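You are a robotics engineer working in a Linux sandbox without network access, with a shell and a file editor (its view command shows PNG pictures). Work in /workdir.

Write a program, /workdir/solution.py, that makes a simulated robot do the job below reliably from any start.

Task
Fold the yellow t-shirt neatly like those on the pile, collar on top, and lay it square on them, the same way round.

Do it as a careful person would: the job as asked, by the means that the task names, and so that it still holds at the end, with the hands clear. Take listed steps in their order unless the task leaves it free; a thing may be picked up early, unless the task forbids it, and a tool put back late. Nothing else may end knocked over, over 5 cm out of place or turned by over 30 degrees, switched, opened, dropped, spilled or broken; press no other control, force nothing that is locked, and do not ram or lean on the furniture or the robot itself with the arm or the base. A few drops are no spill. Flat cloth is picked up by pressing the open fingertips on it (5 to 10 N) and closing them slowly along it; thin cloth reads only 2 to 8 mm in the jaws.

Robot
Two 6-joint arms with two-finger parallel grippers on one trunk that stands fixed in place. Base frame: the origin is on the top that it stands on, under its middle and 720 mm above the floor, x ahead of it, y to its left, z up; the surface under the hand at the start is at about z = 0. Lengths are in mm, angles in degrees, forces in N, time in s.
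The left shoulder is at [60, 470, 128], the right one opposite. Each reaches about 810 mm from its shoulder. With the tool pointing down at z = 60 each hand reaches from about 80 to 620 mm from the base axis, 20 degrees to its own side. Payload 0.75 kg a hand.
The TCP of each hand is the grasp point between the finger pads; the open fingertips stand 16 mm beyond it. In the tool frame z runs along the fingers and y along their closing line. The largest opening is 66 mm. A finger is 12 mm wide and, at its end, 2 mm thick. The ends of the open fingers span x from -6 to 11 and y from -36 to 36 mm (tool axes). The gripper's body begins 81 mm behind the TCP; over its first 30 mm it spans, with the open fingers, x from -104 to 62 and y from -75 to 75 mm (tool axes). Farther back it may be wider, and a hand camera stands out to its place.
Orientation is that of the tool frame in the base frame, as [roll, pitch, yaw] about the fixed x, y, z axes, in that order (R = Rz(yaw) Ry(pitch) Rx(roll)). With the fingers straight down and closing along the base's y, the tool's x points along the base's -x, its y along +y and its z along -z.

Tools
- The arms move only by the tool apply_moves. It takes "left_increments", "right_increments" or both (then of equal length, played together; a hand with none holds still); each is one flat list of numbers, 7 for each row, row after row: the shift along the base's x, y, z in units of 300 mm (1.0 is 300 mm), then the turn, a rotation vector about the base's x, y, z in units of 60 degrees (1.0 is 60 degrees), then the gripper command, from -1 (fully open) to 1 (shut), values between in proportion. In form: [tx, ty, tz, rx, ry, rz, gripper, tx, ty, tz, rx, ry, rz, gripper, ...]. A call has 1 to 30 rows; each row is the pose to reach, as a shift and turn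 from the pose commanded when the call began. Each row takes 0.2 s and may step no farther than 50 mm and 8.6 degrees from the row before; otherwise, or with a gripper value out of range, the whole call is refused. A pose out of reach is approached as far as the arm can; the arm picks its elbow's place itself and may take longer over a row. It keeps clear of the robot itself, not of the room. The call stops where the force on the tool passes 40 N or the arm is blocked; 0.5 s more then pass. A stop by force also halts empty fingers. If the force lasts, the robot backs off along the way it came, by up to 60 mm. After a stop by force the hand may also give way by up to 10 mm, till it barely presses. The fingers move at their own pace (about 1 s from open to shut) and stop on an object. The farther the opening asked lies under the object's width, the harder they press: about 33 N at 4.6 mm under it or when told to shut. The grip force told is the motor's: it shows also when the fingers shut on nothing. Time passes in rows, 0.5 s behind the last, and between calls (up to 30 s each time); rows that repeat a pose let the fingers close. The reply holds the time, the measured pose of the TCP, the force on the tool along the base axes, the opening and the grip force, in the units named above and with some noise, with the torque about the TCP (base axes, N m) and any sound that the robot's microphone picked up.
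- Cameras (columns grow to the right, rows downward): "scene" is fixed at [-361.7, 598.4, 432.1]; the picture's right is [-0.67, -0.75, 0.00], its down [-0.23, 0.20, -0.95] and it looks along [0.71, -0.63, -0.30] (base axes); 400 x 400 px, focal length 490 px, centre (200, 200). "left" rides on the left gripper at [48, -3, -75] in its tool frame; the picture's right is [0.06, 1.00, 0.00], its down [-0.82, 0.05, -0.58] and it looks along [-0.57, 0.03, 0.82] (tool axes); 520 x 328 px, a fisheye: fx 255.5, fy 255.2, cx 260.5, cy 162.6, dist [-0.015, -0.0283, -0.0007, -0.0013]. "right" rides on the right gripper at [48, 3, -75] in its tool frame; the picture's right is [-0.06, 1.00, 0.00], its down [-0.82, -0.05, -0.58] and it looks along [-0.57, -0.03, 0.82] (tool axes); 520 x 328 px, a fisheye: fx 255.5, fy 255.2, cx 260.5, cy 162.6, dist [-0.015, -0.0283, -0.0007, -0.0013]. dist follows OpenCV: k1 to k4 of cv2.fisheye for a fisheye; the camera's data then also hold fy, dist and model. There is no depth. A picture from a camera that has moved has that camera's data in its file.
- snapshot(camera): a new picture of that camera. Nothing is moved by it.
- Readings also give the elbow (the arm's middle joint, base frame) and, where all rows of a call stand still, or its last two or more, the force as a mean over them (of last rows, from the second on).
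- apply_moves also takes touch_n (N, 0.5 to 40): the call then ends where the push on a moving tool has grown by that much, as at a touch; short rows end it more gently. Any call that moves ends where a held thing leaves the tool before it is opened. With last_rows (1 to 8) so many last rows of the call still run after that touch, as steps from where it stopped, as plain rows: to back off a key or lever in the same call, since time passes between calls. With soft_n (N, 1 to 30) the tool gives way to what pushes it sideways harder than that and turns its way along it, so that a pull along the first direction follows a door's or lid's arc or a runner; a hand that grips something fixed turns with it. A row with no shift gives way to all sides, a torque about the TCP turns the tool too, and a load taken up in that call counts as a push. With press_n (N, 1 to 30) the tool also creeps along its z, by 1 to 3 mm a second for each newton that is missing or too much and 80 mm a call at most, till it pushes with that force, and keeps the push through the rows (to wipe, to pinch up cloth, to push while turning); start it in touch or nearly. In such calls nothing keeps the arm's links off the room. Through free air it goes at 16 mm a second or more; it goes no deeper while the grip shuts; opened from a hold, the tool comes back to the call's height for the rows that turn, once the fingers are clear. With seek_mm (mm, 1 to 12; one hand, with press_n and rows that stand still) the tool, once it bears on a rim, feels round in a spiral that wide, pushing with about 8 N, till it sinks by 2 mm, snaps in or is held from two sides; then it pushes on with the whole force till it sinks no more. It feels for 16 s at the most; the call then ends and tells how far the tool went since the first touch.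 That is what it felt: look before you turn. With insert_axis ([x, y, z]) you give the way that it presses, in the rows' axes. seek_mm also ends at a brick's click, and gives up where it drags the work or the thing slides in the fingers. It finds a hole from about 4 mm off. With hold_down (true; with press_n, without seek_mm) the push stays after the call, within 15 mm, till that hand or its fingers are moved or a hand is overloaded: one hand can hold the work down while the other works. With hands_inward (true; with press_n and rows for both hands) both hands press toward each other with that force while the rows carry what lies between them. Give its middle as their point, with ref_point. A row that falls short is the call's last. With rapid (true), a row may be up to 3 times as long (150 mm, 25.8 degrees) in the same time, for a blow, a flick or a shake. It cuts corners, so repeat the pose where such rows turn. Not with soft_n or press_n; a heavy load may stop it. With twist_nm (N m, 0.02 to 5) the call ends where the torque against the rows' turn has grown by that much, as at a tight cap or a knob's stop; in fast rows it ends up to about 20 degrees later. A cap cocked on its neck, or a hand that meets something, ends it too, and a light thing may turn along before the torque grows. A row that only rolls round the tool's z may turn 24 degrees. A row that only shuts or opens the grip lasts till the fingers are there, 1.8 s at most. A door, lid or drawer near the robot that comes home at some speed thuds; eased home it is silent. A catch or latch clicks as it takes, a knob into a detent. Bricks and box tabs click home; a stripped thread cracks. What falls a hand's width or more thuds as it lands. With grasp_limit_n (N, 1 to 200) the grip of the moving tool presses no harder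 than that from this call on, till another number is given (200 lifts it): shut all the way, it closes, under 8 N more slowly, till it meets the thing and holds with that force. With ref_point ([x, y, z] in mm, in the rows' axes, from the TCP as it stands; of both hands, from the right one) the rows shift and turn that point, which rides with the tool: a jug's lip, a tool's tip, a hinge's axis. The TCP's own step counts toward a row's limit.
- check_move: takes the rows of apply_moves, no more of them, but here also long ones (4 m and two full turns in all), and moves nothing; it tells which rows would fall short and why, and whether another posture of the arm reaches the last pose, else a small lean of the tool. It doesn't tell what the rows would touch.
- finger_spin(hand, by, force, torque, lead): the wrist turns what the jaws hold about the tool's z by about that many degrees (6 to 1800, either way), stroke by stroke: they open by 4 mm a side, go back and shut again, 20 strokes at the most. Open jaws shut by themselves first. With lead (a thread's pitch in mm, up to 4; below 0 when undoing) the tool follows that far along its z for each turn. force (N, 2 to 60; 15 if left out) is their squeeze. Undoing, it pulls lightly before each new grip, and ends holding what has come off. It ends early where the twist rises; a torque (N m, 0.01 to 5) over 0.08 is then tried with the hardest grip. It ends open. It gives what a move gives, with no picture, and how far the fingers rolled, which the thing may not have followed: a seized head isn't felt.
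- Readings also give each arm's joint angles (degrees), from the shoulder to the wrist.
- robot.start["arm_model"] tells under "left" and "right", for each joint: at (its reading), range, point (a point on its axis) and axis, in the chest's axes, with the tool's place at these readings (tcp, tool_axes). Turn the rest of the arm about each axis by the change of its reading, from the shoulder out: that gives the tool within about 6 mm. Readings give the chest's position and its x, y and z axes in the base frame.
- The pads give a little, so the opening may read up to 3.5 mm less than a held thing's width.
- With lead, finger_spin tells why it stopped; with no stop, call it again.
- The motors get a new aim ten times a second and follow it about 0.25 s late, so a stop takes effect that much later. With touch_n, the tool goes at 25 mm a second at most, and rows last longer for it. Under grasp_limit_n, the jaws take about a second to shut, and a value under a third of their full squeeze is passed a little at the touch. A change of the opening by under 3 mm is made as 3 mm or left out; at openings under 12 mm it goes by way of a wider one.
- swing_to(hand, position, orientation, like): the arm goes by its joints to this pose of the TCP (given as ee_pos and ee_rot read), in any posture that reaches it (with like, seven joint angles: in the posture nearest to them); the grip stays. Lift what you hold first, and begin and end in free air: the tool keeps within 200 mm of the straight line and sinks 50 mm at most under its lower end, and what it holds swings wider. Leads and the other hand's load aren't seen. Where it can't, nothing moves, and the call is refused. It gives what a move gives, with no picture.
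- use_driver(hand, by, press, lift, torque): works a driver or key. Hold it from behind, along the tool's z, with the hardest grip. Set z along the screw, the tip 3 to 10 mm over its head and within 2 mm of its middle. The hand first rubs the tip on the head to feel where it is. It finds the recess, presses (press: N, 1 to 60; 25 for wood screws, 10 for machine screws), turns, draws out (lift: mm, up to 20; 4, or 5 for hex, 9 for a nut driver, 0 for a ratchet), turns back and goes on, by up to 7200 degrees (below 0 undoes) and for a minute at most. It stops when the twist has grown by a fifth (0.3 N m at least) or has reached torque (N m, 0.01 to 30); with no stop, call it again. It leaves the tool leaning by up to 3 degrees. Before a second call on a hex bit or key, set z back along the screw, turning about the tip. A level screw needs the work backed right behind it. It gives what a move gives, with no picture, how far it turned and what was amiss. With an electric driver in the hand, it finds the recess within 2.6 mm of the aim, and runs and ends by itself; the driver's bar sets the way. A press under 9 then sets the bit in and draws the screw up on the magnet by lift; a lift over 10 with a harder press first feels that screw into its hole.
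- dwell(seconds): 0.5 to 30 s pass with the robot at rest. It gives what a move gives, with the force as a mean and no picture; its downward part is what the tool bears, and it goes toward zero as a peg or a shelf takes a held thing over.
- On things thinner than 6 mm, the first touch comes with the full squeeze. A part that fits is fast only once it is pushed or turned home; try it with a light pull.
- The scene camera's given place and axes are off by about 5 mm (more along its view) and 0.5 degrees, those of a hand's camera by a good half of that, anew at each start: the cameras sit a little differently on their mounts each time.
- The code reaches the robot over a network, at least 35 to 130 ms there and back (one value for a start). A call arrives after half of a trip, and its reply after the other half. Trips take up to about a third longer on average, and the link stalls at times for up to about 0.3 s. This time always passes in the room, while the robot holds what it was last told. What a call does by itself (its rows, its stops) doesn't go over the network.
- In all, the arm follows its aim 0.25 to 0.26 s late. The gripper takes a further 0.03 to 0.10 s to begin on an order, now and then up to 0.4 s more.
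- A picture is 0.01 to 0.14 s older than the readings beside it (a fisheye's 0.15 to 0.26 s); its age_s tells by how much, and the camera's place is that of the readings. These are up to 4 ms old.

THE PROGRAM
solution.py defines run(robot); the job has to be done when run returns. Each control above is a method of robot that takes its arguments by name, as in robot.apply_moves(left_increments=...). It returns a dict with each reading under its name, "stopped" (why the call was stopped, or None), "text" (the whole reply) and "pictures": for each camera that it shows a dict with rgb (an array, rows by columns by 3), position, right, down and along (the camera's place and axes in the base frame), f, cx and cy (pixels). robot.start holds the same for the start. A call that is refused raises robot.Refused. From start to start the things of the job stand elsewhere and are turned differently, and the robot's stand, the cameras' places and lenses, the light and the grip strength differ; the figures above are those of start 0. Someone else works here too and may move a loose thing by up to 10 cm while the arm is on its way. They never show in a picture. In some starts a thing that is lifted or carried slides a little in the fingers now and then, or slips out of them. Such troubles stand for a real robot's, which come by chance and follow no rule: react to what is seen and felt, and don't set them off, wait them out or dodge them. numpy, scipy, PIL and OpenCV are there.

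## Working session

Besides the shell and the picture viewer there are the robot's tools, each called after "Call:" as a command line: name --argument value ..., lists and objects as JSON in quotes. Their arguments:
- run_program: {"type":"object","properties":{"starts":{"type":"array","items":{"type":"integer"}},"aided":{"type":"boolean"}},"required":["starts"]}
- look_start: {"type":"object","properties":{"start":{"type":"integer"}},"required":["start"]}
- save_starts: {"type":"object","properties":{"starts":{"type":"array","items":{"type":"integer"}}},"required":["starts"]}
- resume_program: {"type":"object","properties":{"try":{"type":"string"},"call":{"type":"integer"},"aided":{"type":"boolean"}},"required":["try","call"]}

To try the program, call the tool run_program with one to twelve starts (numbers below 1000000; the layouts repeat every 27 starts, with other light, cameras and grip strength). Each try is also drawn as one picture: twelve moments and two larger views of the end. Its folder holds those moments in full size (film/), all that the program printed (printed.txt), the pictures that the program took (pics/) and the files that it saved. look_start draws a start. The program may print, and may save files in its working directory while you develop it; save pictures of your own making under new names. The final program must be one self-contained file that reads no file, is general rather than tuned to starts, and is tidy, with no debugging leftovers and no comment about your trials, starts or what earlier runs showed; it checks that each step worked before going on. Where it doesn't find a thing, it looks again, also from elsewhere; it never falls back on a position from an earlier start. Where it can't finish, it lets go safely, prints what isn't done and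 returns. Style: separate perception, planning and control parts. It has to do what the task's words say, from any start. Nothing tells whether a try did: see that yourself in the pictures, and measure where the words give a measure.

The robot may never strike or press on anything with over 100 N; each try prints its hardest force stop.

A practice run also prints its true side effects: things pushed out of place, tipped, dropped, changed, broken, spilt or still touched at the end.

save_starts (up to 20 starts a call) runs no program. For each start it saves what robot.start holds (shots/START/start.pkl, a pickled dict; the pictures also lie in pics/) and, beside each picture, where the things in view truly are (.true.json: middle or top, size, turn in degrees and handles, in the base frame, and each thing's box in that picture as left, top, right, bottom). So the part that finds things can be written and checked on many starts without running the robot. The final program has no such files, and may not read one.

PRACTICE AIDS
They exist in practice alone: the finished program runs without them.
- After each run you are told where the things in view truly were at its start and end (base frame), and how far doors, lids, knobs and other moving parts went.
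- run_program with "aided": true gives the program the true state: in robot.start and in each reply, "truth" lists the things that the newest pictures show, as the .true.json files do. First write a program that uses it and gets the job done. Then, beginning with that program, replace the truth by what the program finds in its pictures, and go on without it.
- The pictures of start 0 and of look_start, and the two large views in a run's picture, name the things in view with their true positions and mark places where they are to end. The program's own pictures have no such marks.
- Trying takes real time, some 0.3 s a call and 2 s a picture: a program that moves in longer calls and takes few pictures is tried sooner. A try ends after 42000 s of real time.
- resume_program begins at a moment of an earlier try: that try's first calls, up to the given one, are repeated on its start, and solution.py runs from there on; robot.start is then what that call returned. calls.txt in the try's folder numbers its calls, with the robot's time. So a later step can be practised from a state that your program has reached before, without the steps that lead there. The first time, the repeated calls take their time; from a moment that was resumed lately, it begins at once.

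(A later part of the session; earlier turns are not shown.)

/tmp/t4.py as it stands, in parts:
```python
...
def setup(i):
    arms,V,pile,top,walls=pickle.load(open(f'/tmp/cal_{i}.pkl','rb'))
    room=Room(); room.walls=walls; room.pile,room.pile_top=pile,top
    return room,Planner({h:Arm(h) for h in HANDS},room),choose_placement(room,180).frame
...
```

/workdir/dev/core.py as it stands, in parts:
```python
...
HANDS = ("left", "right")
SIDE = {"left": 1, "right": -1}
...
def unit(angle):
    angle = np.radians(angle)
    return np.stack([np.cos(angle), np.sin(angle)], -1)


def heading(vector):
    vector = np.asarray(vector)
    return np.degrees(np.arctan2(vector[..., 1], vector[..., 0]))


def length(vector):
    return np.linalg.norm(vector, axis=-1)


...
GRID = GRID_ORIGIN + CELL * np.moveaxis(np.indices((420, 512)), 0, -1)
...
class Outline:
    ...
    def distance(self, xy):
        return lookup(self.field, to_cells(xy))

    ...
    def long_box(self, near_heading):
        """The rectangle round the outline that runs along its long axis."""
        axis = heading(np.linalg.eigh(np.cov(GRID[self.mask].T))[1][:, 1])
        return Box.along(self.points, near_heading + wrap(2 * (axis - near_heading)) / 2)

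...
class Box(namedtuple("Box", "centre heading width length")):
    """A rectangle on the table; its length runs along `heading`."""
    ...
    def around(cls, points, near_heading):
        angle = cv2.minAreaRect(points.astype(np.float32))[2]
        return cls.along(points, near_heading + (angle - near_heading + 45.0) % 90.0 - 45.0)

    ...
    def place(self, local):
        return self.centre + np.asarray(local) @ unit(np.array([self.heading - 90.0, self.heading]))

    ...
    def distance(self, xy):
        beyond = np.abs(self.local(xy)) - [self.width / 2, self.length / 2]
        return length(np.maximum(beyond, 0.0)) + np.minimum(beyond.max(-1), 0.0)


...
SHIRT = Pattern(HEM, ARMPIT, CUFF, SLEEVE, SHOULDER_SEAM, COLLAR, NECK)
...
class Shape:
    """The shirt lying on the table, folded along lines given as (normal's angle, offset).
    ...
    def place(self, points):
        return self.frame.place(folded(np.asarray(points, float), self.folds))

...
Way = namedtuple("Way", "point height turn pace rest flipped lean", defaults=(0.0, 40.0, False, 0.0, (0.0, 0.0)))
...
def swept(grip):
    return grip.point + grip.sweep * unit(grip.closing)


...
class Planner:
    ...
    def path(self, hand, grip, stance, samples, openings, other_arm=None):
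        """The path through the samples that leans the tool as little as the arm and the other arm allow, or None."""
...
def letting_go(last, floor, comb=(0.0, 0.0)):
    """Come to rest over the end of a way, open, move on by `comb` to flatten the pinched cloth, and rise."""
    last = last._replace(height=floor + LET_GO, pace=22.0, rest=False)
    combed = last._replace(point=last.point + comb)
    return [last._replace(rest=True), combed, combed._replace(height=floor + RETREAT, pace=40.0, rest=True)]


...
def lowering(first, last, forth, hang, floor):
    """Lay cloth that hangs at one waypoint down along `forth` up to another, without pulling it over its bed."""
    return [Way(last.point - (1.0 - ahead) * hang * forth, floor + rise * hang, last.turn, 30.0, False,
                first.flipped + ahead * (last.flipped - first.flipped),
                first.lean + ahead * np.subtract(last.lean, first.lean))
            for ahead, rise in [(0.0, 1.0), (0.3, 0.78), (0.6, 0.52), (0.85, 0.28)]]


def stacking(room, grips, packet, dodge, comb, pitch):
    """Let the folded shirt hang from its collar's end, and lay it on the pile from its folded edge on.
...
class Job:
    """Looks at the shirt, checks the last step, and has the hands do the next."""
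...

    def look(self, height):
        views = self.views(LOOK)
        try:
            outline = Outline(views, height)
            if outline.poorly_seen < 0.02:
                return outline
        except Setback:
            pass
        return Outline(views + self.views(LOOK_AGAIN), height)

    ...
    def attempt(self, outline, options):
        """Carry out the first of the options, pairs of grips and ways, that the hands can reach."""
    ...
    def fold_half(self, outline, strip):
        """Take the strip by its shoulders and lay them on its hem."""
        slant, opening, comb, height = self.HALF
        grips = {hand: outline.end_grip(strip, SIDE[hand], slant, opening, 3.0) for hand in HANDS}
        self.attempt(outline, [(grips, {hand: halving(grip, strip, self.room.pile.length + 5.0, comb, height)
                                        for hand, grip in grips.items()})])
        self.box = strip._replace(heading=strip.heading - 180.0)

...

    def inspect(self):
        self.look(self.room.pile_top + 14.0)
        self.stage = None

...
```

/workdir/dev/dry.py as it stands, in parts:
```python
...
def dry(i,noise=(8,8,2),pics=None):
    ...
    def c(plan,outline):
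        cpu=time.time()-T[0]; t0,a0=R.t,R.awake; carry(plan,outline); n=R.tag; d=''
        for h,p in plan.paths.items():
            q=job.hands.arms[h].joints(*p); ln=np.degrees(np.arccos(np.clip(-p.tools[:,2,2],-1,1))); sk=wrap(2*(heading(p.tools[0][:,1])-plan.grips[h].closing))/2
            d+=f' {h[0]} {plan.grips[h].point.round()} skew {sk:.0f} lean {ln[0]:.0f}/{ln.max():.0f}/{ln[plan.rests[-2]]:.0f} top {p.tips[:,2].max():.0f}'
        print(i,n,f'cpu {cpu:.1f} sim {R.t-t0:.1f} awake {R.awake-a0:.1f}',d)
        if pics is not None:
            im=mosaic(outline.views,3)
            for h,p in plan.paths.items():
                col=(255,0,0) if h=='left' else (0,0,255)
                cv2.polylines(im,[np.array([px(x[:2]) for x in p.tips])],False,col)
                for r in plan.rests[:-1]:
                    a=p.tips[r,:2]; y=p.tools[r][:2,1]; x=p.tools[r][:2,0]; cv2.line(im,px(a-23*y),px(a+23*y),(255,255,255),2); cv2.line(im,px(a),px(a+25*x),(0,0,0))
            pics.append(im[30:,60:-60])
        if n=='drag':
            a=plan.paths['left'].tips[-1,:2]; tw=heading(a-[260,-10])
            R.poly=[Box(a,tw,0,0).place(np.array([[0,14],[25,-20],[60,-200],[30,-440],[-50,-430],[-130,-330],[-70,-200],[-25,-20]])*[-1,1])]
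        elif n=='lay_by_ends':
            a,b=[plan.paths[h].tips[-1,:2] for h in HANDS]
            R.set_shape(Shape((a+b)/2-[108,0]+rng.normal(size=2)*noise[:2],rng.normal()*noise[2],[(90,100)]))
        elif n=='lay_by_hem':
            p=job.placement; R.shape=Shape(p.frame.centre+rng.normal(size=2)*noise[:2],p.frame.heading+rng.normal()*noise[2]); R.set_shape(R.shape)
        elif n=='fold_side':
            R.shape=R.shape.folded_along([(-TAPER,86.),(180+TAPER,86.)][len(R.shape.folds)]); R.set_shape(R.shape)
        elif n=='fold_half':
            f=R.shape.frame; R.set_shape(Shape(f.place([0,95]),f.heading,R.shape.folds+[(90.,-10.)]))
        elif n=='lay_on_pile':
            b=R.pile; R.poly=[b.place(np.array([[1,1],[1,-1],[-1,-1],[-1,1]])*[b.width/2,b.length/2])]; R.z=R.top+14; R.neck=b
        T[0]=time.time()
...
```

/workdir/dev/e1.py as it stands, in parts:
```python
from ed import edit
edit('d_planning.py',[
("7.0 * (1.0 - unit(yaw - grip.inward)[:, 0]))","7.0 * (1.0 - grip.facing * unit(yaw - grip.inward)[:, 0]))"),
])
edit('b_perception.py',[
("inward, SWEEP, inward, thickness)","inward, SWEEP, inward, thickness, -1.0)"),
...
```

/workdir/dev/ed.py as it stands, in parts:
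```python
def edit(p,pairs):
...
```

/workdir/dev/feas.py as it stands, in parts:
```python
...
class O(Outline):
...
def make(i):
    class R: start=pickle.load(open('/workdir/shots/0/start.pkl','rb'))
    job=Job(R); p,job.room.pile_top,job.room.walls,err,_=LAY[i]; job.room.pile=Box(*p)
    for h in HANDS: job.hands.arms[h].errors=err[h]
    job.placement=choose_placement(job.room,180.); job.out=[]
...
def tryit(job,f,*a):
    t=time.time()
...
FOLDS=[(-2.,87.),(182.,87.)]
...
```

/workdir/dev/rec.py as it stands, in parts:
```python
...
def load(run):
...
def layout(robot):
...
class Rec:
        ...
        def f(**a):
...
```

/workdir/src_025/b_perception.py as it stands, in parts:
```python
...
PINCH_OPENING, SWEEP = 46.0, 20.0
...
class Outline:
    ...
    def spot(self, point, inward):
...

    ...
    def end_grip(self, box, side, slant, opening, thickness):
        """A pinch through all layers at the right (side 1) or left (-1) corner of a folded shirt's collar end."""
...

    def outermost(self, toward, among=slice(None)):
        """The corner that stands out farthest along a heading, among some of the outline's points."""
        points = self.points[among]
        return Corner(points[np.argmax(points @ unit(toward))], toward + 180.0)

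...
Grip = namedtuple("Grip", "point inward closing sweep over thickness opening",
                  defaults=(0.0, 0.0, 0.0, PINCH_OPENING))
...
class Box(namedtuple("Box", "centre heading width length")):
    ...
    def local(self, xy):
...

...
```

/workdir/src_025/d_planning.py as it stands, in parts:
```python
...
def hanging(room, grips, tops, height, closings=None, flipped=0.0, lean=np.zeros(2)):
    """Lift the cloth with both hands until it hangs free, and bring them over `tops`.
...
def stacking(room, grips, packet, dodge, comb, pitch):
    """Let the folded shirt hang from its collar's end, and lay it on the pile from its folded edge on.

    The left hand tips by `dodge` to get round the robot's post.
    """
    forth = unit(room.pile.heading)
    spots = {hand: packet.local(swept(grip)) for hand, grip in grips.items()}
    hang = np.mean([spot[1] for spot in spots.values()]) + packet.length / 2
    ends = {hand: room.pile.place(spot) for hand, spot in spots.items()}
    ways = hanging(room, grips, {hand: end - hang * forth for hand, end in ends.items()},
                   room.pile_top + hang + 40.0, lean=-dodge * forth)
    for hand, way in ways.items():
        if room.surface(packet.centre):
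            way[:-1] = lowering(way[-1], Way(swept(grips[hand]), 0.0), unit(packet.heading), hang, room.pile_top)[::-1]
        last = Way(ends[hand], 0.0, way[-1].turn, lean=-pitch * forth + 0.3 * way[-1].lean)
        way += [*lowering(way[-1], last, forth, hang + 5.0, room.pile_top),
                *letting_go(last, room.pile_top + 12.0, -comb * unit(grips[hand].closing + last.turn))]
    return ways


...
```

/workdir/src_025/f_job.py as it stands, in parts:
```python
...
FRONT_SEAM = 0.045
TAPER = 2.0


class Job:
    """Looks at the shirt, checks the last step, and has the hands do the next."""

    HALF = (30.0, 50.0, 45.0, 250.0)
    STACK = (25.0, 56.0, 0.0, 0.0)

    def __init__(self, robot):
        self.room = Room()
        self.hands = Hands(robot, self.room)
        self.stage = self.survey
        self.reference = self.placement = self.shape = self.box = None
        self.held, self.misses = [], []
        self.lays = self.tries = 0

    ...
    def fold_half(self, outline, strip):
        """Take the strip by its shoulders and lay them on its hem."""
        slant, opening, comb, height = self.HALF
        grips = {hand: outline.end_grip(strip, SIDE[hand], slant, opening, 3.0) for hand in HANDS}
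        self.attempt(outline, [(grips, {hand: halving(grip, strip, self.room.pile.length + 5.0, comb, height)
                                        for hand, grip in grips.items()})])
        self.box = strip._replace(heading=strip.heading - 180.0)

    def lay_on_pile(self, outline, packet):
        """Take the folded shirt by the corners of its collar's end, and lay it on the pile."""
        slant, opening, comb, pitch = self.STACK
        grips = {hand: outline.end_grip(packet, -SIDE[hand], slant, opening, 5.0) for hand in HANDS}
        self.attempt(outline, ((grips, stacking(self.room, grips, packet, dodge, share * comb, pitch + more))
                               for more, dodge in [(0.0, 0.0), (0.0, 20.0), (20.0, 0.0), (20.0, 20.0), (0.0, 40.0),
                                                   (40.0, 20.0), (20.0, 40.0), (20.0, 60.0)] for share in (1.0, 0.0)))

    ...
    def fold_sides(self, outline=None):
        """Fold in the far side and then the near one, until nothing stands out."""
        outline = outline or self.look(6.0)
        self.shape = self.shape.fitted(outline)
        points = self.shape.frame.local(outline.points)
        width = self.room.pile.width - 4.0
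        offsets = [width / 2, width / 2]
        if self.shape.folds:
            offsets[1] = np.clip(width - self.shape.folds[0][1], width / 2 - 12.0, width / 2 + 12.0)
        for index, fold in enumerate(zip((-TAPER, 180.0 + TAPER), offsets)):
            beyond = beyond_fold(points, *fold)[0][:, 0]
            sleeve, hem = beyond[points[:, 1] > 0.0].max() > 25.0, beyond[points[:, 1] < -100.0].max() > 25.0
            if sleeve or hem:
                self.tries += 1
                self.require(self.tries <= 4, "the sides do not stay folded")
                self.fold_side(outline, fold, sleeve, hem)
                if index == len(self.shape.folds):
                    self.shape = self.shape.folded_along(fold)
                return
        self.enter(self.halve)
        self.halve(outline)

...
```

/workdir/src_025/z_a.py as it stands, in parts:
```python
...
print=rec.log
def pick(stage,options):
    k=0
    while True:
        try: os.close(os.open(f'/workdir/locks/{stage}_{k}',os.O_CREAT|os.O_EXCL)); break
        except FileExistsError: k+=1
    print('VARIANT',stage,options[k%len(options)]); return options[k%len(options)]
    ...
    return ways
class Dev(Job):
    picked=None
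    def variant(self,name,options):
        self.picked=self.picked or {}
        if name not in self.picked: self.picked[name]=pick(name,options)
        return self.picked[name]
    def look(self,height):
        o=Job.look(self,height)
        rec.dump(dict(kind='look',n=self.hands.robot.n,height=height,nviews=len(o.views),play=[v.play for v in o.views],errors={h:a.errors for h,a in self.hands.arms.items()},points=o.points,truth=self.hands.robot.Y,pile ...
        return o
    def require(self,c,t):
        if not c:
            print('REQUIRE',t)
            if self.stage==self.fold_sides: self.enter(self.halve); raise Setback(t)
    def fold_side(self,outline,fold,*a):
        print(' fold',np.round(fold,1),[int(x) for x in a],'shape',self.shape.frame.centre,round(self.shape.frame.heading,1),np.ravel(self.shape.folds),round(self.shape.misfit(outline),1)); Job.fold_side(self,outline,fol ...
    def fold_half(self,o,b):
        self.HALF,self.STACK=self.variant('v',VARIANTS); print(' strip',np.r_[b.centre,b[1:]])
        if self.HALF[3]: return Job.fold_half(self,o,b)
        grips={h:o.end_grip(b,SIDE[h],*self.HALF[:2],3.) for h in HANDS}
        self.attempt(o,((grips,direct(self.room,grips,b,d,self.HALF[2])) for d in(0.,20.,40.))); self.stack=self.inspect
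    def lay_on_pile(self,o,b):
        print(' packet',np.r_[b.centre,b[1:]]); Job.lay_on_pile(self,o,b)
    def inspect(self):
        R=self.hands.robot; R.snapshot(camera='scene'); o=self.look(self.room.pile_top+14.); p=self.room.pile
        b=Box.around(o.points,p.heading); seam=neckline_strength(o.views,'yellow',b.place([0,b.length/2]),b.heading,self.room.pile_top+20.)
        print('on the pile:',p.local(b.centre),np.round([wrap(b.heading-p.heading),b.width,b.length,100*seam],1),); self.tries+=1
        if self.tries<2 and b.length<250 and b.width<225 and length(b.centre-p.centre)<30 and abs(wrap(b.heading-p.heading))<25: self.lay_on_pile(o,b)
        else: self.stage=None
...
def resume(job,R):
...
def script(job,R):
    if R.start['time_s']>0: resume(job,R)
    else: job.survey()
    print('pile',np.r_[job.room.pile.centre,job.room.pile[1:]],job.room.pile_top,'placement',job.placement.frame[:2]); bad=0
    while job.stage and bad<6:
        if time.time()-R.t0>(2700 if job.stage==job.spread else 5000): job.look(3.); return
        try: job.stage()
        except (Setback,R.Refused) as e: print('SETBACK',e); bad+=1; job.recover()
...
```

```bash
cd /workdir; cat dev/ed.py; python3 - <<'E'
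import sys; sys.path.insert(0,'dev')
from ed import edit
edit('b_perception.py',[('''    def outermost(self, toward''','''    def side_grip(self, box, side, depth, slant, opening, sweep):
        """A pinch through all layers at the right (side 1) or left (-1) edge, `depth` from the collar's end."""
        level = np.abs(box.local(self.points)[:, 1] - box.length / 2 + depth) < 5.0
        edge = self.outermost(box.heading - 90.0 * side, level)
        closing, deeper = box.heading + 180.0 - slant * side, (opening - PINCH_OPENING) / 2
        return Grip(self.spot(edge.point, edge.inward) + deeper * unit(closing), edge.inward, closing,
                    sweep, box.heading + 180.0, 4.0, opening)

    def outermost(self, toward''')])
edit('f_job.py',[('''    HALF = (30.0, 50.0, 45.0, 250.0)
    STACK = (25.0, 56.0, 0.0, 0.0)
''','''    HALF = (15.0, 50.0, 45.0, 205.0, 5.0)
    STACK = (60.0, 80.0, 52.0, 12.0, 30.0)
    TAPER, NARROW = 2.0, 4.0
'''),('TAPER = 2.0\n\n','\n'),('self.room.pile.width - 4.0','self.room.pile.width - self.NARROW'),('(-TAPER, 180.0 + TAPER)','(-self.TAPER, 180.0 + self.TAPER)'),
('slant, opening, comb, height = self.HALF','slant, opening, comb, height, more = self.HALF'),('self.room.pile.length + 5.0, comb','self.room.pile.length + more, comb'),
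('''        slant, opening, comb, pitch = self.STACK
        grips = {hand: outline.end_grip(packet, -SIDE[hand], slant, opening, 5.0) for hand in HANDS}
''','''        depth, slant, opening, sweep, comb = self.STACK
        pitch = 0.0
        grips = {hand: outline.side_grip(packet, -SIDE[hand], depth, slant, opening, sweep) if depth
                 else outline.end_grip(packet, -SIDE[hand], slant, opening, 4.0) for hand in HANDS}
''')])
E
sed -i 's/(-TAPER,86.),(180+TAPER,86.)/(-2.,86.),(182.,86.)/' dev/dry.py
python3 dev/build.py; cd dev; time python3 feas.py "[0,2,4,5,7,10,13,15,17,21]" "((15.,50.,45.,205.,0.),(60.,80.,52.,12.,30.))"
```

```text
def edit(p,pairs):
    p='/workdir/src/'+p; s=open(p).read()
    for a,b in pairs:
        if isinstance(a,tuple):
            i=s.index(a[0]); j=s.index(a[1],i) if a[1] else len(s); s=s[:i]+b+s[j:]
        else:
            assert a in s,a; s=s.replace(a,b)
    open(p,'w').write(s)
 0 l sk  0 lean  3/ 3/11 r sk -1 lean 42/45/38  0s | l sk -1 lean 21/39/14 r sk -0 lean  8/13/ 7  2s
 2 l sk  0 lean  3/ 3/13 r sk -1 lean 35/42/38  0s | l sk -1 lean 15/24/19 r sk -1 lean 15/ 4/ 3  3s
 4 l sk  0 lean  3/ 3/11 r sk -1 lean 42/45/38  0s | l sk -1 lean 21/34/24 r sk -0 lean  8/ 9/ 6  3s
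 5 l sk  0 lean  3/ 3/13 r sk  9 lean 42/43/33  0s | l sk -1 lean 15/25/ 8 r sk -1 lean 15/ 4/14  5s
 7 l sk  0 lean  3/ 3/11 r sk -1 lean 42/45/39  0s | l sk -1 lean 21/34/42 r sk -0 lean  8/ 1/23  7s
10 l sk  0 lean  3/ 3/11 r sk -1 lean 42/45/38  0s | l sk -1 lean 21/34/ 8 r sk -0 lean  8/ 1/13  4s
13 l sk  0 lean  3/ 3/10 r sk -1 lean 42/45/38  0s | l sk -1 lean 21/19/24 r sk -0 lean  8/ 9/ 6  3s
15 l sk  0 lean  3/ 3/15 r sk -1 lean 35/42/37  0s | l sk -1 lean 15/29/29 r sk -1 lean 15/ 6/ 4  3s
17 l sk  0 lean  3/ 3/11 r sk -1 lean 42/45/38  0s | l sk -1 lean 21/29/19 r sk -0 lean  8/ 4/ 2  7s
21 l sk  0 lean  3/ 3/15 r sk  9 lean 42/43/33  0s | UNREACHABLE                                  55s
real	1m21.012s
user	1m36.574s
sys	0m0.766s
```

```bash
cd /workdir; python3 - <<'E'
import sys; sys.path.insert(0,'dev')
from ed import edit
edit('z_a.py',[(('def pick(','class Dev'),'''# layout: (taper, narrow), HALF, STACK
VARIANTS={
 2:((2.,4.),(15.,50.,45.,205.,-12.),(0.,25.,56.,0.,25.)),
 4:((2.,4.),(15.,50.,45.,205.,-6.),(0.,45.,54.,0.,25.)),
 6:((2.,4.),(15.,50.,45.,205.,-4.),(50.,70.,50.,12.,30.)),
 7:((3.,10.),(15.,50.,45.,205.,0.),(62.,90.,52.,14.,30.)),
 9:((2.,4.),(15.,50.,45.,205.,-5.),(48.,60.,50.,16.,0.)),
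 13:((3.,10.),(15.,50.,45.,205.,3.),(78.,80.,52.,14.,30.)),
 16:((2.,10.),(15.,50.,45.,205.,-4.),(56.,90.,44.,8.,25.)),
 18:((3.,10.),(15.,50.,45.,205.,-2.),(62.,75.,58.,22.,40.)),
 0:((1.,4.),(15.,50.,45.,205.,5.),('F',75.,172.,128.)),
 26:((1.,4.),(15.,50.,45.,205.,5.),('F',120.,142.,112.)),
 1:((3.5,12.),(15.,50.,45.,0.,0.),('D',205.,255.,165.)),
 11:((3.5,12.),(15.,50.,45.,0.,0.),('D',170.,290.,180.)),
}
def sliding(room,grips,box,H,D,L,s_via,s_end,H_end):
    pile=room.pile; spots={h:box.local(swept(g)) for h,g in grips.items()}; u0=unit(box.heading)
    C0=box.place([0.,D-L-box.length/2]); best=None
    for o in np.arange(0.,70.,5.):
        A=pile.place([o,s_via]); E=pile.place([0.,s_end]); fa=heading(A-C0)%360.
        P=[C0+(L+25.*t)*unit(box.heading+t*(fa-box.heading)) for t in np.linspace(0,1,6)]
        P+=[(P[-1]+A)/2]*int(length(A-C0)>L+60)+[A]*int(length(A-C0)>L+35)+[pile.place([.75*o,(2*s_via+s_end)/3]),pile.place([.35*o,(s_via+2*s_end)/3]),E]
        C=C0; F=[box.heading]
        for a,b in zip(P,P[1:]):
            for p in np.linspace(a,b,20): C=p+(C-p)*min(1.,L/length(C-p))
            F.append(heading(b-C)%360.)
        err=pile.local(C-(D-L)*unit(F[-1]))[0]
        if best is None or abs(err)<abs(best[0]): best=err,o,P,F
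    err,o,P,F=best; F=np.minimum(F,pile.heading+180.+25.); F[-1]=pile.heading+180.; print(' slide',round(err),o,np.round(F),np.round(P).ravel())
    Z=np.interp([pile.local(p)[1] if i>4 else 999. for i,p in enumerate(P)],[s_end,s_via-20.,s_via+80.],[room.pile_top+H_end,room.pile_top+H-10.,H])
    return {h:[Way(swept(grips[h]),40.,pace=30.,flipped=0.)]+[Way(p+spots[h][0]*unit(f-90.),z,f-box.heading,36.,i in(5,len(P)-1)) for i,(p,f,z) in enumerate(zip(P,F,Z))] for h in HANDS},spots
def slide_f(room,grips,box,H,D,L):
    pile=room.pile; tail=pile.length/2-5.; ways,spots=sliding(room,grips,box,H,D,L,130.,tail-D,H); Lc=np.mean([s[1] for s in spots.values()])+box.length/2
    for h,w in ways.items():
        at=lambda s,z:Way(pile.place([-spots[h][0],s]),room.pile_top+z,w[-1].turn,28.)
        w+=[at(tail-D-.7*(Lc-D),H/2),*letting_go(at(tail-Lc,0.),room.pile_top+10.)]
    return ways
def slide_d(room,grips,box,H,D,L):
    pile=room.pile; ways,spots=sliding(room,grips,box,H,D,L,70.,-125.,200.); forth=unit(pile.heading); below=box.length/2-np.mean([s[1] for s in spots.values()])
    for h,w in ways.items():
        w[:]=[x._replace(flipped=.2 if i==0 else .5) for i,x in enumerate(w)]
        last=Way(pile.place([-spots[h][0],pile.length/2-below]),0.,w[-1].turn,flipped=1.)
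        w+=[*lowering(w[-1],last,forth,pile.length-below,room.pile_top+10.)[1:],*letting_go(last,room.pile_top+12.,45.*forth)]
    return ways
'''),(('    picked=None','    def look('),'''    def setup(self,layout):
        v=VARIANTS[layout]; print('VARIANT',v); (self.TAPER,self.NARROW),self.HALF,self.STACK=v
'''),(("        self.HALF,self.STACK=self.variant","    def inspect"),'''        print(' strip',np.r_[b.centre,b[1:]])
        if self.HALF[3]: return Job.fold_half(self,o,b)
        grips={h:o.end_grip(b,SIDE[h],*self.HALF[:2],3.) for h in HANDS}
        self.attempt(o,[(grips,slide_d(self.room,grips,b,*self.STACK[1:]))]); self.stack=self.inspect; self.STACK=(62.,80.,52.,14.,30.)
    def lay_on_pile(self,o,b):
        print(' packet',np.r_[b.centre,b[1:]])
        if self.STACK[0]!='F': return Job.lay_on_pile(self,o,b)
        b=b._replace(heading=b.heading%360.-180.); grips={h:o.end_grip(b,SIDE[h],10.,46.,4.) for h in HANDS}
        self.attempt(o,[(grips,slide_f(self.room,grips,b,*self.STACK[1:]))]); self.STACK=(62.,80.,52.,14.,30.)
'''),("    if R.start['time_s']>0: resume(job,R)","    job.setup(rec.layout(R))\n    if R.start['time_s']>0: resume(job,R)"),
("b.length<250 and b.width<225","b.length<250 and b.width<235")])
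E
cat > dev/feas2.py <<'E'
import sys; sys.path.insert(0,'/workdir/dev')
import core,rec,builtins
rec.log=builtins.print; rec.dump=lambda x:None
exec(open('/workdir/src/z_a.py').read(),core.__dict__)
core.print=lambda *a:None if a[0] in('STEP','  shift',' strip',' packet') else builtins.print(*a)
import feas; from feas import *
import types
def chain(i):
    feas.Job=core.Dev; job=make(i); job.hands.robot=types.SimpleNamespace(n=0,t0=0,tag=''); job.setup(i); f=job.placement.frame; shift=(0,-5)
    o=O(Shape(f.place(shift),f.heading,FOLDS).distance(GRID,SHIRT)<0); tryit(job,job.fold_half,o,o.long_box(f.heading))
    if job.HALF[3]:
        g=Shape(f.place(np.add(shift,[0,110])),f.heading,FOLDS+[(90.,-6.)])
        o=O(g.distance(GRID,SHIRT)<0); tryit(job,job.lay_on_pile,o,Box.around(o.points,f.heading-180))
    return f'{i:2d}'+' |'.join(job.out)
if __name__=='__main__':
    from multiprocessing import Pool
    with Pool(2) as P:
        for s in P.map(chain,eval(sys.argv[1]) if len(sys.argv)>1 else list(core.VARIANTS)): print(s)
E
python3 dev/build.py a; cd dev; python3 feas2.py | grep -v VARIANT | cut -c1-260; python3 -c "
import sys; sys.path.insert(0,'.')
import rec,pickle,types
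for s in (27,28,29,54,55,2,11): print(s,rec.layout(types.SimpleNamespace(start=pickle.load(open(f'/workdir/shots/{s}/start.pkl','rb')))))"
```

```text
 slide 0 35.0 [117. 142. 167. 193. 220. 233. 233. 233. 227. 214. 208.] [ 350.  134.  305.  103.  275.   54.  269.   -5.  288.  -63.  331. -110.  308. -149.  285. -187.  222. -210.  157. -228.   93. -247.]
 slide 1 15.0 [117. 139. 161. 183. 207. 231. 228. 226. 218. 212. 210.] [ 364.  108.  328.   86.  302.   52.  289.    8.  293.  -39.  314.  -83.  274. -119.  234. -155.  184. -179.  132. -202.   81. -225.]
 slide 1 0.0 [117. 136. 154. 173. 193. 213. 212. 210. 211. 211. 211.] [ 358.  117.  313.   90.  278.   49.  256.   -3.  252.  -60.  266. -117.  220. -141.  175. -165.  119. -199.   63. -232.    8. -266.]
 slide 0 50.0 [117. 139. 162. 185. 208. 226. 226. 226. 218. 208. 201.] [ 342.  148.  285.  109.  245.   50.  231.  -22.  244.  -95.  284. -161.  245. -202.  206. -244.  141. -256.   73. -261.    6. -268.]
 2 l sk  0 lean  3/ 3/ 8 r sk -1 lean 35/42/38  0s | l sk 19 lean 28/31/26 r sk  0 lean 15/10/15  1s
 4 l sk  0 lean  3/ 3/ 8 r sk -1 lean 42/45/38  0s | l sk -1 lean 28/43/23 r sk  0 lean  4/ 6/16  0s
 6 l sk  0 lean  3/ 3/11 r sk -1 lean 42/45/36  0s | l sk -1 lean 15/14/ 5 r sk  0 lean  5/10/13  1s
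 7 l sk  0 lean  3/ 3/11 r sk -1 lean 42/45/39  0s | UNREACHABLE                                  75s
 9 l sk  0 lean  3/ 3/11 r sk -1 lean 42/46/38  0s | l sk -1 lean 15/24/18 r sk  0 lean  5/ 2/ 5  0s
13 l sk  0 lean  3/ 3/13 r sk -1 lean 42/45/38  0s | UNREACHABLE                                  80s
16 l sk  0 lean  3/ 3/ 8 r sk -1 lean 42/45/38  0s | l sk -0 lean  9/25/ 9 r sk  1 lean 15/ 3/ 5  1s
18 l sk  0 lean  3/ 3/11 r sk -1 lean 42/45/39  0s | UNREACHABLE                                  89s
 0 l sk  0 lean  3/ 3/13 r sk -1 lean 42/45/36  0s | UNREACHABLE                                   7s
26 l sk  0 lean  3/ 3/13 r sk -1 lean 42/45/36  0s | l sk 10 lean  5/ 9/39 r sk -2 lean 42/45/ 4  5s
 1 l sk  0 lean  3/11/10 r sk -1 lean 42/43/37  0s
11 l sk  0 lean  3/21/19 r sk -1 lean 42/35/30  0s
27 21
28 2
29 1
54 19
55 21
2 2
11 11
```

```bash
cd /workdir; python3 - <<'E'
import sys; sys.path.insert(0,'dev')
from ed import edit
edit('f_job.py',[('outline.side_grip(packet, -SIDE[hand], depth, slant, opening, sweep)','outline.side_grip(packet, -SIDE[hand], depth, slant[HANDS.index(hand)], opening, sweep)'),('STACK = (60.0, 80.0,','STACK = (60.0, (80.0, 80.0),')])
E
python3 dev/build.py; cd dev; cat > /tmp/f3.py <<'E'
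import sys; sys.path.insert(0,'/workdir/dev')
from feas import *
def one(i,slant,sweep):
    job=make(i); f=job.placement.frame; g=Shape(f.place([0,105]),f.heading,FOLDS+[(90.,-6.)]); o=O(g.distance(GRID,SHIRT)<0); b=Box.around(o.points,f.heading-180)
    grips={h:o.side_grip(b,-SIDE[h],60.,slant[HANDS.index(h)],52.,sweep) for h in HANDS}
    tryit(job,job.attempt,o,((grips,stacking(job.room,grips,b,d,30.,0.)) for d in (0.,20.)))
    return f'{i} {slant} {sweep} gap {length(swept(grips["left"])-swept(grips["right"])):.0f}'+job.out[0]
from multiprocessing import Pool
with Pool(2) as P:
    for s in P.starmap(one,[(i,s,w) for s in[(60,115),(115,60),(60,90),(90,60),(70,70)] for w in(16.,) for i in (7,13,18,0)]): print(s)
E
python3 /tmp/f3.py
```

```text
7 (60, 115) 16.0 gap 144 UNREACHABLE                                   8s
13 (60, 115) 16.0 gap 144 l sk -0 lean  8/19/13 r sk  0 lean  4/ 4/ 3  0s
18 (60, 115) 16.0 gap 144 l sk -0 lean  8/34/14 r sk  0 lean  4/ 4/ 2  0s
0 (60, 115) 16.0 gap 144 l sk -0 lean  8/44/13 r sk  0 lean  4/ 9/ 4  0s
7 (115, 60) 16.0 gap 144 UNREACHABLE                                   8s
13 (115, 60) 16.0 gap 144 l sk -0 lean  4/19/14 r sk  0 lean  8/ 4/ 3  1s
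18 (115, 60) 16.0 gap 144 l sk -0 lean  4/34/14 r sk  0 lean  8/ 5/ 4  1s
0 (115, 60) 16.0 gap 144 l sk -0 lean  4/43/10 r sk  0 lean  8/12/ 4  1s
7 (60, 90) 16.0 gap 142 UNREACHABLE                                   6s
13 (60, 90) 16.0 gap 142 l sk -1 lean 15/19/13 r sk  0 lean  4/ 4/ 3  1s
18 (60, 90) 16.0 gap 142 l sk -1 lean 15/34/14 r sk  0 lean  4/ 4/ 4  1s
0 (60, 90) 16.0 gap 142 l sk -1 lean 15/44/19 r sk  0 lean  4/10/ 4  1s
7 (90, 60) 16.0 gap 142 UNREACHABLE                                   5s
13 (90, 60) 16.0 gap 142 l sk  0 lean  4/19/14 r sk  1 lean 15/ 4/ 4  1s
18 (90, 60) 16.0 gap 142 l sk -0 lean  8/34/14 r sk  1 lean 15/ 5/ 4  1s
0 (90, 60) 16.0 gap 142 l sk  0 lean  4/44/14 r sk  1 lean 15/12/ 4  1s
7 (70, 70) 16.0 gap 141 UNREACHABLE                                   5s
13 (70, 70) 16.0 gap 141 l sk -1 lean 21/19/18 r sk  0 lean  4/ 9/ 4  1s
18 (70, 70) 16.0 gap 141 l sk -1 lean 21/34/14 r sk  0 lean  4/ 5/ 8  1s
0 (70, 70) 16.0 gap 141 l sk -1 lean 21/39/11 r sk  0 lean  4/12/11  1s
```

```bash
cd /workdir; python3 - <<'E'
import sys; sys.path.insert(0,'dev')
from ed import edit
edit('b_perception.py',[('''        closing, deeper = box.heading + 180.0 - slant * side, (opening - PINCH_OPENING) / 2
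        return Grip(self.spot(edge.point, edge.inward) + deeper * unit(closing), edge.inward, closing,
                    sweep,''','''        closing = box.heading + 180.0 - slant * side
        inside = opening / 2 * np.sin(np.radians(slant)) - 10.0
        return Grip(edge.point + inside * unit(edge.inward), edge.inward, closing,
                    sweep,''')])
edit('z_a.py',[(('VARIANTS={','def sliding'),'''VARIANTS={
 2:((2.,4.),(15.,50.,45.,205.,-12.),(0.,25.,56.,0.,25.)),
 4:((2.,4.),(15.,50.,45.,205.,-6.),(0.,45.,54.,0.,25.)),
 6:((2.,4.),(15.,50.,45.,205.,-4.),(56.,(70.,70.),50.,14.,30.)),
 24:((3.,10.),(15.,50.,45.,205.,0.),(64.,(90.,75.),52.,14.,30.)),
 9:((2.,4.),(15.,50.,45.,205.,-5.),(56.,(60.,60.),50.,18.,0.)),
 13:((3.,10.),(15.,50.,45.,205.,3.),(80.,(75.,90.),52.,14.,30.)),
 0:((2.,10.),(15.,50.,45.,205.,-4.),(58.,(90.,80.),46.,10.,25.)),
 18:((3.,10.),(15.,50.,45.,205.,-2.),(64.,(70.,100.),56.,18.,40.)),
 16:((1.,4.),(15.,50.,45.,205.,5.),('F',75.,172.,128.)),
 26:((1.,4.),(15.,50.,45.,205.,5.),('F',120.,142.,112.)),
 1:((3.5,12.),(15.,50.,45.,0.,0.),('D',205.,255.,165.)),
 11:((3.5,12.),(15.,50.,45.,0.,0.),('D',170.,290.,180.)),
}
'''),('self.STACK=(62.,80.,52.,14.,30.)','self.STACK=(66.,(70.,90.),52.,14.,30.)')])
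edit('d_planning.py',[('''    ways = hanging(room, grips, {hand: end - hang * forth for hand, end in ends.items()},
                   room.pile_top + hang + 40.0, lean=-dodge * forth)''','''    ways = hanging(room, grips, {hand: end - (hang - 10.0) * forth for hand, end in ends.items()},
                   room.pile_top + hang + 25.0, lean=-dodge * forth)'''),('forth, hang + 5.0, room.pile_top),','forth, hang - 10.0, room.pile_top + 5.0),')])
E
python3 dev/build.py a; cd dev; python3 feas2.py | grep -v VARIANT | cut -c1-260
```

```text
 slide -4 65.0 [117. 144. 171. 199. 210. 210. 210. 210. 210. 200. 185.] [ 350.  134.  302.  100.  274.   46.  271.  -17.  298.  -77.  351. -121.  323. -187.  296. -253.  228. -242.  160. -222.   92. -205.]
 slide 1 15.0 [117. 139. 161. 183. 207. 231. 228. 226. 218. 212. 210.] [ 364.  108.  328.   86.  302.   52.  289.    8.  293.  -39.  314.  -83.  274. -119.  234. -155.  184. -179.  132. -202.   81. -225.]
 slide 1 0.0 [117. 136. 154. 173. 193. 213. 212. 210. 211. 211. 211.] [ 358.  117.  313.   90.  278.   49.  256.   -3.  252.  -60.  266. -117.  220. -141.  175. -165.  119. -199.   63. -232.    8. -266.]
 slide 0 50.0 [117. 139. 162. 185. 208. 226. 226. 226. 218. 208. 201.] [ 342.  148.  285.  109.  245.   50.  231.  -22.  244.  -95.  284. -161.  245. -202.  206. -244.  141. -256.   73. -261.    6. -268.]
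 2 l sk  0 lean  3/ 3/ 8 r sk -1 lean 35/42/38  0s | l sk 19 lean 28/32/26 r sk  0 lean 15/ 7/15  1s
 4 l sk  0 lean  3/ 3/ 8 r sk -1 lean 42/45/38  0s | l sk -1 lean 28/43/23 r sk  0 lean  4/ 6/16  0s
 6 l sk  0 lean  3/ 3/11 r sk -1 lean 42/45/36  0s | l sk -0 lean  8/14/ 5 r sk  1 lean 28/14/23  3s
24 l sk  0 lean  3/ 3/11 r sk -1 lean 42/45/39  0s | l sk  0 lean  4/26/34 r sk  1 lean 28/ 9/ 5  1s
 9 l sk  0 lean  3/ 3/11 r sk -1 lean 42/46/38  0s | l sk -1 lean 21/24/20 r sk  0 lean  5/ 5/ 8  1s
13 l sk  0 lean  3/ 3/13 r sk -1 lean 42/45/38  0s | l sk -1 lean 21/19/19 r sk -1 lean 15/14/14  3s
 0 l sk  0 lean  3/ 3/10 r sk -1 lean 42/45/38  0s | l sk  0 lean  5/39/15 r sk  1 lean 28/11/12  1s
18 l sk  0 lean  3/ 3/11 r sk -1 lean 42/45/39  0s | UNREACHABLE                                  63s
16 l sk  0 lean  3/ 3/13 r sk -1 lean 42/45/36  0s | l sk  1 lean 22/21/38 r sk -1 lean 22/35/13  1s
26 l sk  0 lean  3/ 3/13 r sk -1 lean 42/45/36  0s | l sk 10 lean  5/ 9/39 r sk -2 lean 42/45/ 4  3s
 1 l sk  0 lean  3/11/10 r sk -1 lean 42/43/37  0s
11 l sk  0 lean  3/21/19 r sk -1 lean 42/35/30  0s
```

```bash
cd /workdir; sed -i 's/(64.,(70.,100.),56.,18.,40.)/(66.,(65.,105.),52.,13.,40.)/' src/z_a.py; python3 dev/build.py a; cd dev; python3 feas2.py "[18]" | cut -c1-200; timeout 500 python3 dry.py 6 2>&1 | tail -12 | cut -c1-220
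```

```text
VARIANT ((3.0, 10.0), (15.0, 50.0, 45.0, 205.0, -2.0), (66.0, (65.0, 105.0), 52.0, 13.0, 40.0))
18 l sk  0 lean  3/ 3/11 r sk -1 lean 42/45/39  0s | l sk -1 lean 15/29/19 r sk -0 lean  8/ 4/ 3  2s
 fold [182.   91.6] [1, 1] shape [375.2  92.3] 120.2 [-2.  84.6] 0.6
6 fold_side cpu 1.4 sim 16.6 awake 8.0  l [128.  64.] skew 0 lean 0/0/0 top 90 r [ 350. -156.] skew 0 lean 0/0/0 top 67
 strip [376.7  90.5 120.3 184.8 420.9]
   !! t=251.3 clearance -0 margin 2
6 fold_half cpu 1.5 sim 20.0 awake 11.2  l [352. 292.] skew 0 lean 3/18/5 top 205 r [213. 212.] skew -1 lean 42/47/38 top 205
 packet [387.   71.4 -59.7 183.  217.3]
6 lay_on_pile cpu 3.7 sim 17.8 awake 12.0  l [482.  62.] skew -1 lean 28/28/5 top 224 r [349. -17.] skew 0 lean 5/24/23 top 224
on the pile: [-0.8 -0.2] [  0.2 182.4 221.4  12.7]
 packet [ 136.8 -155.    -1.3  182.4  221.4]
6 lay_on_pile cpu 5.8 sim 14.6 awake 11.0  l [189. -78.] skew -1 lean 28/28/5 top 222 r [ 190. -234.] skew 0 lean 5/24/23 top 222
on the pile: [-0.8 -0.2] [  0.2 182.4 221.4  12.7]
6 total sim 342 awake 89
```

Call:
run_program --starts '[0,1,2,4,6,9,11,13,16,18,24,26]' --aided true

```text
start 0: the simulator could not run this start; take another

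start 1: the program ran to its end; ended at 316 s after 266 calls; force stops 0; side effects: none; picture: runs/026_start1/film.png
truly, at the start (base frame, mm): yellow t-shirt middle [163.0, 173.0, 22.0], its own corners (two of the hem, then the upper outer ends) [[120.0, 137.0, 3.0], [166.0, 179.0, 2.0], [211.0, 121.0, 1.0], [92.0, 273.0, 2.0]], the middle of its top edge [199.0, 218.0, 2.0], 22% lying open; folded t-shirt middle [124.0, -203.0, 31.0], turned -59.0 degrees; folded t-shirt middle [127.0, -214.0, 10.0], turned -62.0 degrees
truly, at the end (base frame, mm): yellow t-shirt middle [154.0, -220.0, 53.0], its own corners (two of the hem, then the upper outer ends) [[267.0, -197.0, 29.0], [275.0, -199.0, 37.0], [158.0, -302.0, 61.0], [153.0, -227.0, 51.0]], the middle of its top edge [192.0, -154.0, 58.0], 27% lying open; folded t-shirt middle [119.0, -201.0, 31.0], turned -60.0 degrees; folded t-shirt middle [122.0, -212.0, 10.0], turned -63.0 degrees
truly, parts that move: spice box lid flap turns from 90 (shut) to 0 (open) degrees: 0 at the start, 0 to 0 on the way, 0 at the end; spice box lid turns from 90 (shut) to 0 (open) degrees: 0 at the start, 0 to 0 on the way, 0 at the end; spice box left lid wing turns from 90 (shut) to 0 (open) degrees: 0 at the start, 0 to 0 on the way, 0 at the end; spice box back wall turns from 90 (shut) to 0 (open) degrees: -0 at the start, -0 to -0 on the way, -0 at the end; spice box left back ear turns from 90 (shut) to 0 (open) degrees: 0 at the start, 0 to 0 on the way, 0 at the end; spice box left side turns from 90 (shut) to 0 (open) degrees: -0 at the start, -0 to -0 on the way, -0 at the end

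start 2: the program ran to its end; ended at 371 s after 286 calls; force stops 0; side effects: none; picture: runs/026_start2/film.png
truly, at the start (base frame, mm): yellow t-shirt middle [189.0, 171.0, 22.0], its own corners (two of the hem, then the upper outer ends) [[139.0, 146.0, 3.0], [193.0, 177.0, 2.0], [224.0, 110.0, 1.0], [141.0, 284.0, 1.0]], the middle of its top edge [234.0, 207.0, 2.0], 22% lying open; folded t-shirt middle [171.0, -217.0, 31.0], turned -104.0 degrees; folded t-shirt middle [167.0, -226.0, 10.0], turned -106.0 degrees
truly, at the end (base frame, mm): yellow t-shirt middle [142.0, -222.0, 56.0], its own corners (two of the hem, then the upper outer ends) [[198.0, -277.0, 43.0], [207.0, -257.0, 60.0], [157.0, -267.0, 66.0], [114.0, -175.0, 63.0]], the middle of its top edge [233.0, -259.0, 43.0], 26% lying open; folded t-shirt middle [171.0, -217.0, 31.0], turned -104.0 degrees; folded t-shirt middle [167.0, -226.0, 10.0], turned -106.0 degrees

start 4: the simulator could not run this start; take another

start 6: the program ran to its end; ended at 348 s after 294 calls; force stops 0; side effects: none; picture: runs/026_start6/film.png
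truly, at the start (base frame, mm): yellow t-shirt middle [152.0, 171.0, 22.0], its own corners (two of the hem, then the upper outer ends) [[103.0, 145.0, 3.0], [156.0, 177.0, 2.0], [188.0, 110.0, 1.0], [103.0, 284.0, 2.0]], the middle of its top edge [197.0, 208.0, 2.0], 22% lying open; folded t-shirt middle [144.0, -160.0, 31.0], turned -93.0 degrees; folded t-shirt middle [142.0, -171.0, 10.0], turned -96.0 degrees
truly, at the end (base frame, mm): yellow t-shirt middle [118.0, -163.0, 63.0], its own corners (two of the hem, then the upper outer ends) [[199.0, -142.0, 43.0], [216.0, -223.0, 43.0], [120.0, -147.0, 54.0], [83.0, -77.0, 43.0]], the middle of its top edge [222.0, -165.0, 43.0], 25% lying open; folded t-shirt middle [144.0, -160.0, 31.0], turned -93.0 degrees; folded t-shirt middle [142.0, -171.0, 10.0], turned -96.0 degrees
truly, parts that move: spice box left lid wing turns from 90 (shut) to 0 (open) degrees: 0 at the start, 0 to 0 on the way, 0 at the end; spice box left back ear turns from 90 (shut) to 0 (open) degrees: 0 at the start, 0 to 0 on the way, 0 at the end; spice box left side turns from 90 (shut) to 0 (open) degrees: -0 at the start, -0 to -0 on the way, -0 at the end

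start 9: the program ran to its end; ended at 348 s after 287 calls; force stops 0; side effects: none; picture: runs/026_start9/film.png
truly, at the start (base frame, mm): yellow t-shirt middle [170.0, 194.0, 22.0], its own corners (two of the hem, then the upper outer ends) [[114.0, 193.0, 3.0], [176.0, 198.0, 2.0], [175.0, 124.0, 1.0], [175.0, 317.0, 1.0]], the middle of its top edge [226.0, 208.0, 2.0], 22% lying open; folded t-shirt middle [155.0, -223.0, 31.0], turned -101.0 degrees; folded t-shirt middle [151.0, -235.0, 10.0], turned -104.0 degrees
truly, at the end (base frame, mm): yellow t-shirt middle [128.0, -179.0, 49.0], its own corners (two of the hem, then the upper outer ends) [[170.0, -94.0, 4.0], [200.0, -99.0, 8.0], [121.0, -253.0, 45.0], [99.0, -138.0, 47.0]], the middle of its top edge [223.0, -237.0, 43.0], 32% lying open; folded t-shirt middle [155.0, -223.0, 31.0], turned -101.0 degrees; folded t-shirt middle [151.0, -235.0, 10.0], turned -104.0 degrees
truly, parts that move: spice box left lid wing turns from 90 (shut) to 0 (open) degrees: 0 at the start, 0 to 0 on the way, 0 at the end; spice box left back ear turns from 90 (shut) to 0 (open) degrees: 0 at the start, 0 to 0 on the way, 0 at the end

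start 11: the program ran to its end; ended at 294 s after 255 calls; force stops 0; side effects: none; picture: runs/026_start11/film.png
truly, at the start (base frame, mm): yellow t-shirt middle [160.0, 116.0, 22.0], its own corners (two of the hem, then the upper outer ends) [[123.0, 74.0, 3.0], [161.0, 123.0, 2.0], [215.0, 73.0, 1.0], [73.0, 203.0, 2.0]], the middle of its top edge [187.0, 167.0, 2.0], 22% lying open; folded t-shirt middle [122.0, -217.0, 31.0], turned -70.0 degrees; folded t-shirt middle [124.0, -223.0, 10.0], turned -72.0 degrees
truly, at the end (base frame, mm): yellow t-shirt middle [177.0, -206.0, 53.0], its own corners (two of the hem, then the upper outer ends) [[270.0, -188.0, 25.0], [286.0, -199.0, 11.0], [155.0, -204.0, 52.0], [163.0, -200.0, 55.0]], the middle of its top edge [208.0, -180.0, 63.0], 27% lying open; folded t-shirt middle [141.0, -212.0, 31.0], turned -67.0 degrees; folded t-shirt middle [144.0, -221.0, 10.0], turned -70.0 degrees

start 13: the program ran to its end; ended at 382 s after 282 calls; force stops 0; side effects: none; picture: runs/026_start13/film.png
truly, at the start (base frame, mm): yellow t-shirt middle [209.0, 184.0, 22.0], its own corners (two of the hem, then the upper outer ends) [[162.0, 154.0, 3.0], [212.0, 190.0, 2.0], [250.0, 127.0, 1.0], [149.0, 292.0, 2.0]], the middle of its top edge [250.0, 225.0, 2.0], 22% lying open; folded t-shirt middle [114.0, -205.0, 31.0], turned -105.0 degrees; folded t-shirt middle [110.0, -213.0, 10.0], turned -108.0 degrees
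truly, at the end (base frame, mm): yellow t-shirt middle [413.0, 68.0, 10.0], its own corners (two of the hem, then the upper outer ends) [[457.0, -102.0, 26.0], [456.0, -159.0, 14.0], [365.0, 77.0, 1.0], [381.0, 208.0, 11.0]], the middle of its top edge [358.0, 259.0, 2.0], 43% lying open
truly, parts that move: spice box lid flap turns from 90 (shut) to 0 (open) degrees: 0 at the start, 0 to 0 on the way, 0 at the end; spice box lid turns from 90 (shut) to 0 (open) degrees: 0 at the start, 0 to 0 on the way, 0 at the end; spice box back wall turns from 90 (shut) to 0 (open) degrees: -0 at the start, -0 to -0 on the way, -0 at the end; spice box left side turns from 90 (shut) to 0 (open) degrees: -0 at the start, -0 to -0 on the way, -0 at the end

start 16: the program ran to its end; ended at 316 s after 245 calls; force stops 0; side effects: none; picture: runs/026_start16/film.png
truly, at the start (base frame, mm): yellow t-shirt middle [203.0, 34.0, 22.0], its own corners (two of the hem, then the upper outer ends) [[165.0, -6.0, 3.0], [205.0, 41.0, 2.0], [257.0, -12.0, 1.0], [120.0, 125.0, 2.0]], the middle of its top edge [233.0, 84.0, 2.0], 22% lying open; folded t-shirt middle [161.0, -203.0, 31.0], turned -85.0 degrees; folded t-shirt middle [163.0, -209.0, 10.0], turned -88.0 degrees
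truly, at the end (base frame, mm): yellow t-shirt middle [373.0, 60.0, 15.0], its own corners (two of the hem, then the upper outer ends) [[424.0, -16.0, 14.0], [349.0, -33.0, 10.0], [347.0, 42.0, 5.0], [371.0, 99.0, 27.0]], the middle of its top edge [422.0, -52.0, 2.0], 28% lying open; folded t-shirt middle [161.0, -203.0, 31.0], turned -85.0 degrees

start 18: the program ran to its end; ended at 376 s after 322 calls; force stops 0; side effects: none; picture: runs/026_start18/film.png
truly, at the start (base frame, mm): yellow t-shirt middle [205.0, 48.0, 22.0], its own corners (two of the hem, then the upper outer ends) [[150.0, 39.0, 3.0], [210.0, 52.0, 2.0], [220.0, -21.0, 1.0], [194.0, 170.0, 2.0]], the middle of its top edge [259.0, 69.0, 2.0], 22% lying open; folded t-shirt middle [132.0, -219.0, 31.0], turned -83.0 degrees; folded t-shirt middle [135.0, -223.0, 10.0], turned -85.0 degrees
truly, at the end (base frame, mm): yellow t-shirt middle [72.0, -212.0, 61.0], its own corners (two of the hem, then the upper outer ends) [[134.0, -141.0, 42.0], [69.0, -114.0, 14.0], [145.0, -335.0, 17.0], [34.0, -143.0, 80.0]], the middle of its top edge [133.0, -269.0, 43.0], 24% lying open; folded t-shirt middle [131.0, -232.0, 31.0], turned -84.0 degrees; folded t-shirt middle [133.0, -237.0, 10.0], turned -87.0 degrees

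start 24: the program ran to its end; ended at 346 s after 296 calls; force stops 0; side effects: none; picture: runs/026_start24/film.png
truly, at the start (base frame, mm): yellow t-shirt middle [170.0, 23.0, 22.0], its own corners (two of the hem, then the upper outer ends) [[115.0, 15.0, 3.0], [175.0, 27.0, 2.0], [184.0, -46.0, 1.0], [160.0, 145.0, 2.0]], the middle of its top edge [224.0, 43.0, 2.0], 22% lying open; folded t-shirt middle [129.0, -215.0, 31.0], turned -103.0 degrees; folded t-shirt middle [126.0, -226.0, 10.0], turned -105.0 degrees
truly, at the end (base frame, mm): yellow t-shirt middle [103.0, -169.0, 47.0], its own corners (two of the hem, then the upper outer ends) [[143.0, -70.0, 8.0], [165.0, -79.0, 8.0], [80.0, -250.0, 49.0], [72.0, -134.0, 47.0]], the middle of its top edge [221.0, -228.0, 43.0], 33% lying open; folded t-shirt middle [129.0, -215.0, 31.0], turned -103.0 degrees; folded t-shirt middle [126.0, -226.0, 10.0], turned -105.0 degrees
truly, parts that move: spice box left lid wing turns from 90 (shut) to 0 (open) degrees: 0 at the start, 0 to 0 on the way, 0 at the end; spice box left back ear turns from 90 (shut) to 0 (open) degrees: 0 at the start, 0 to 0 on the way, 0 at the end

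start 26: the program ran to its end; ended at 410 s after 345 calls; force stops 0; side effects: none; picture: runs/026_start26/film.png
truly, at the start (base frame, mm): yellow t-shirt middle [168.0, 104.0, 22.0], its own corners (two of the hem, then the upper outer ends) [[112.0, 101.0, 3.0], [174.0, 108.0, 2.0], [175.0, 34.0, 1.0], [170.0, 227.0, 2.0]], the middle of its top edge [223.0, 119.0, 2.0], 22% lying open; folded t-shirt middle [117.0, -207.0, 31.0], turned -61.0 degrees; folded t-shirt middle [120.0, -219.0, 10.0], turned -63.0 degrees
truly, at the end (base frame, mm): yellow t-shirt middle [367.0, 54.0, 14.0], its own corners (two of the hem, then the upper outer ends) [[383.0, -42.0, 6.0], [336.0, -28.0, 6.0], [322.0, 24.0, 9.0], [344.0, 69.0, 30.0]], the middle of its top edge [412.0, -55.0, 8.0], 28% lying open
```

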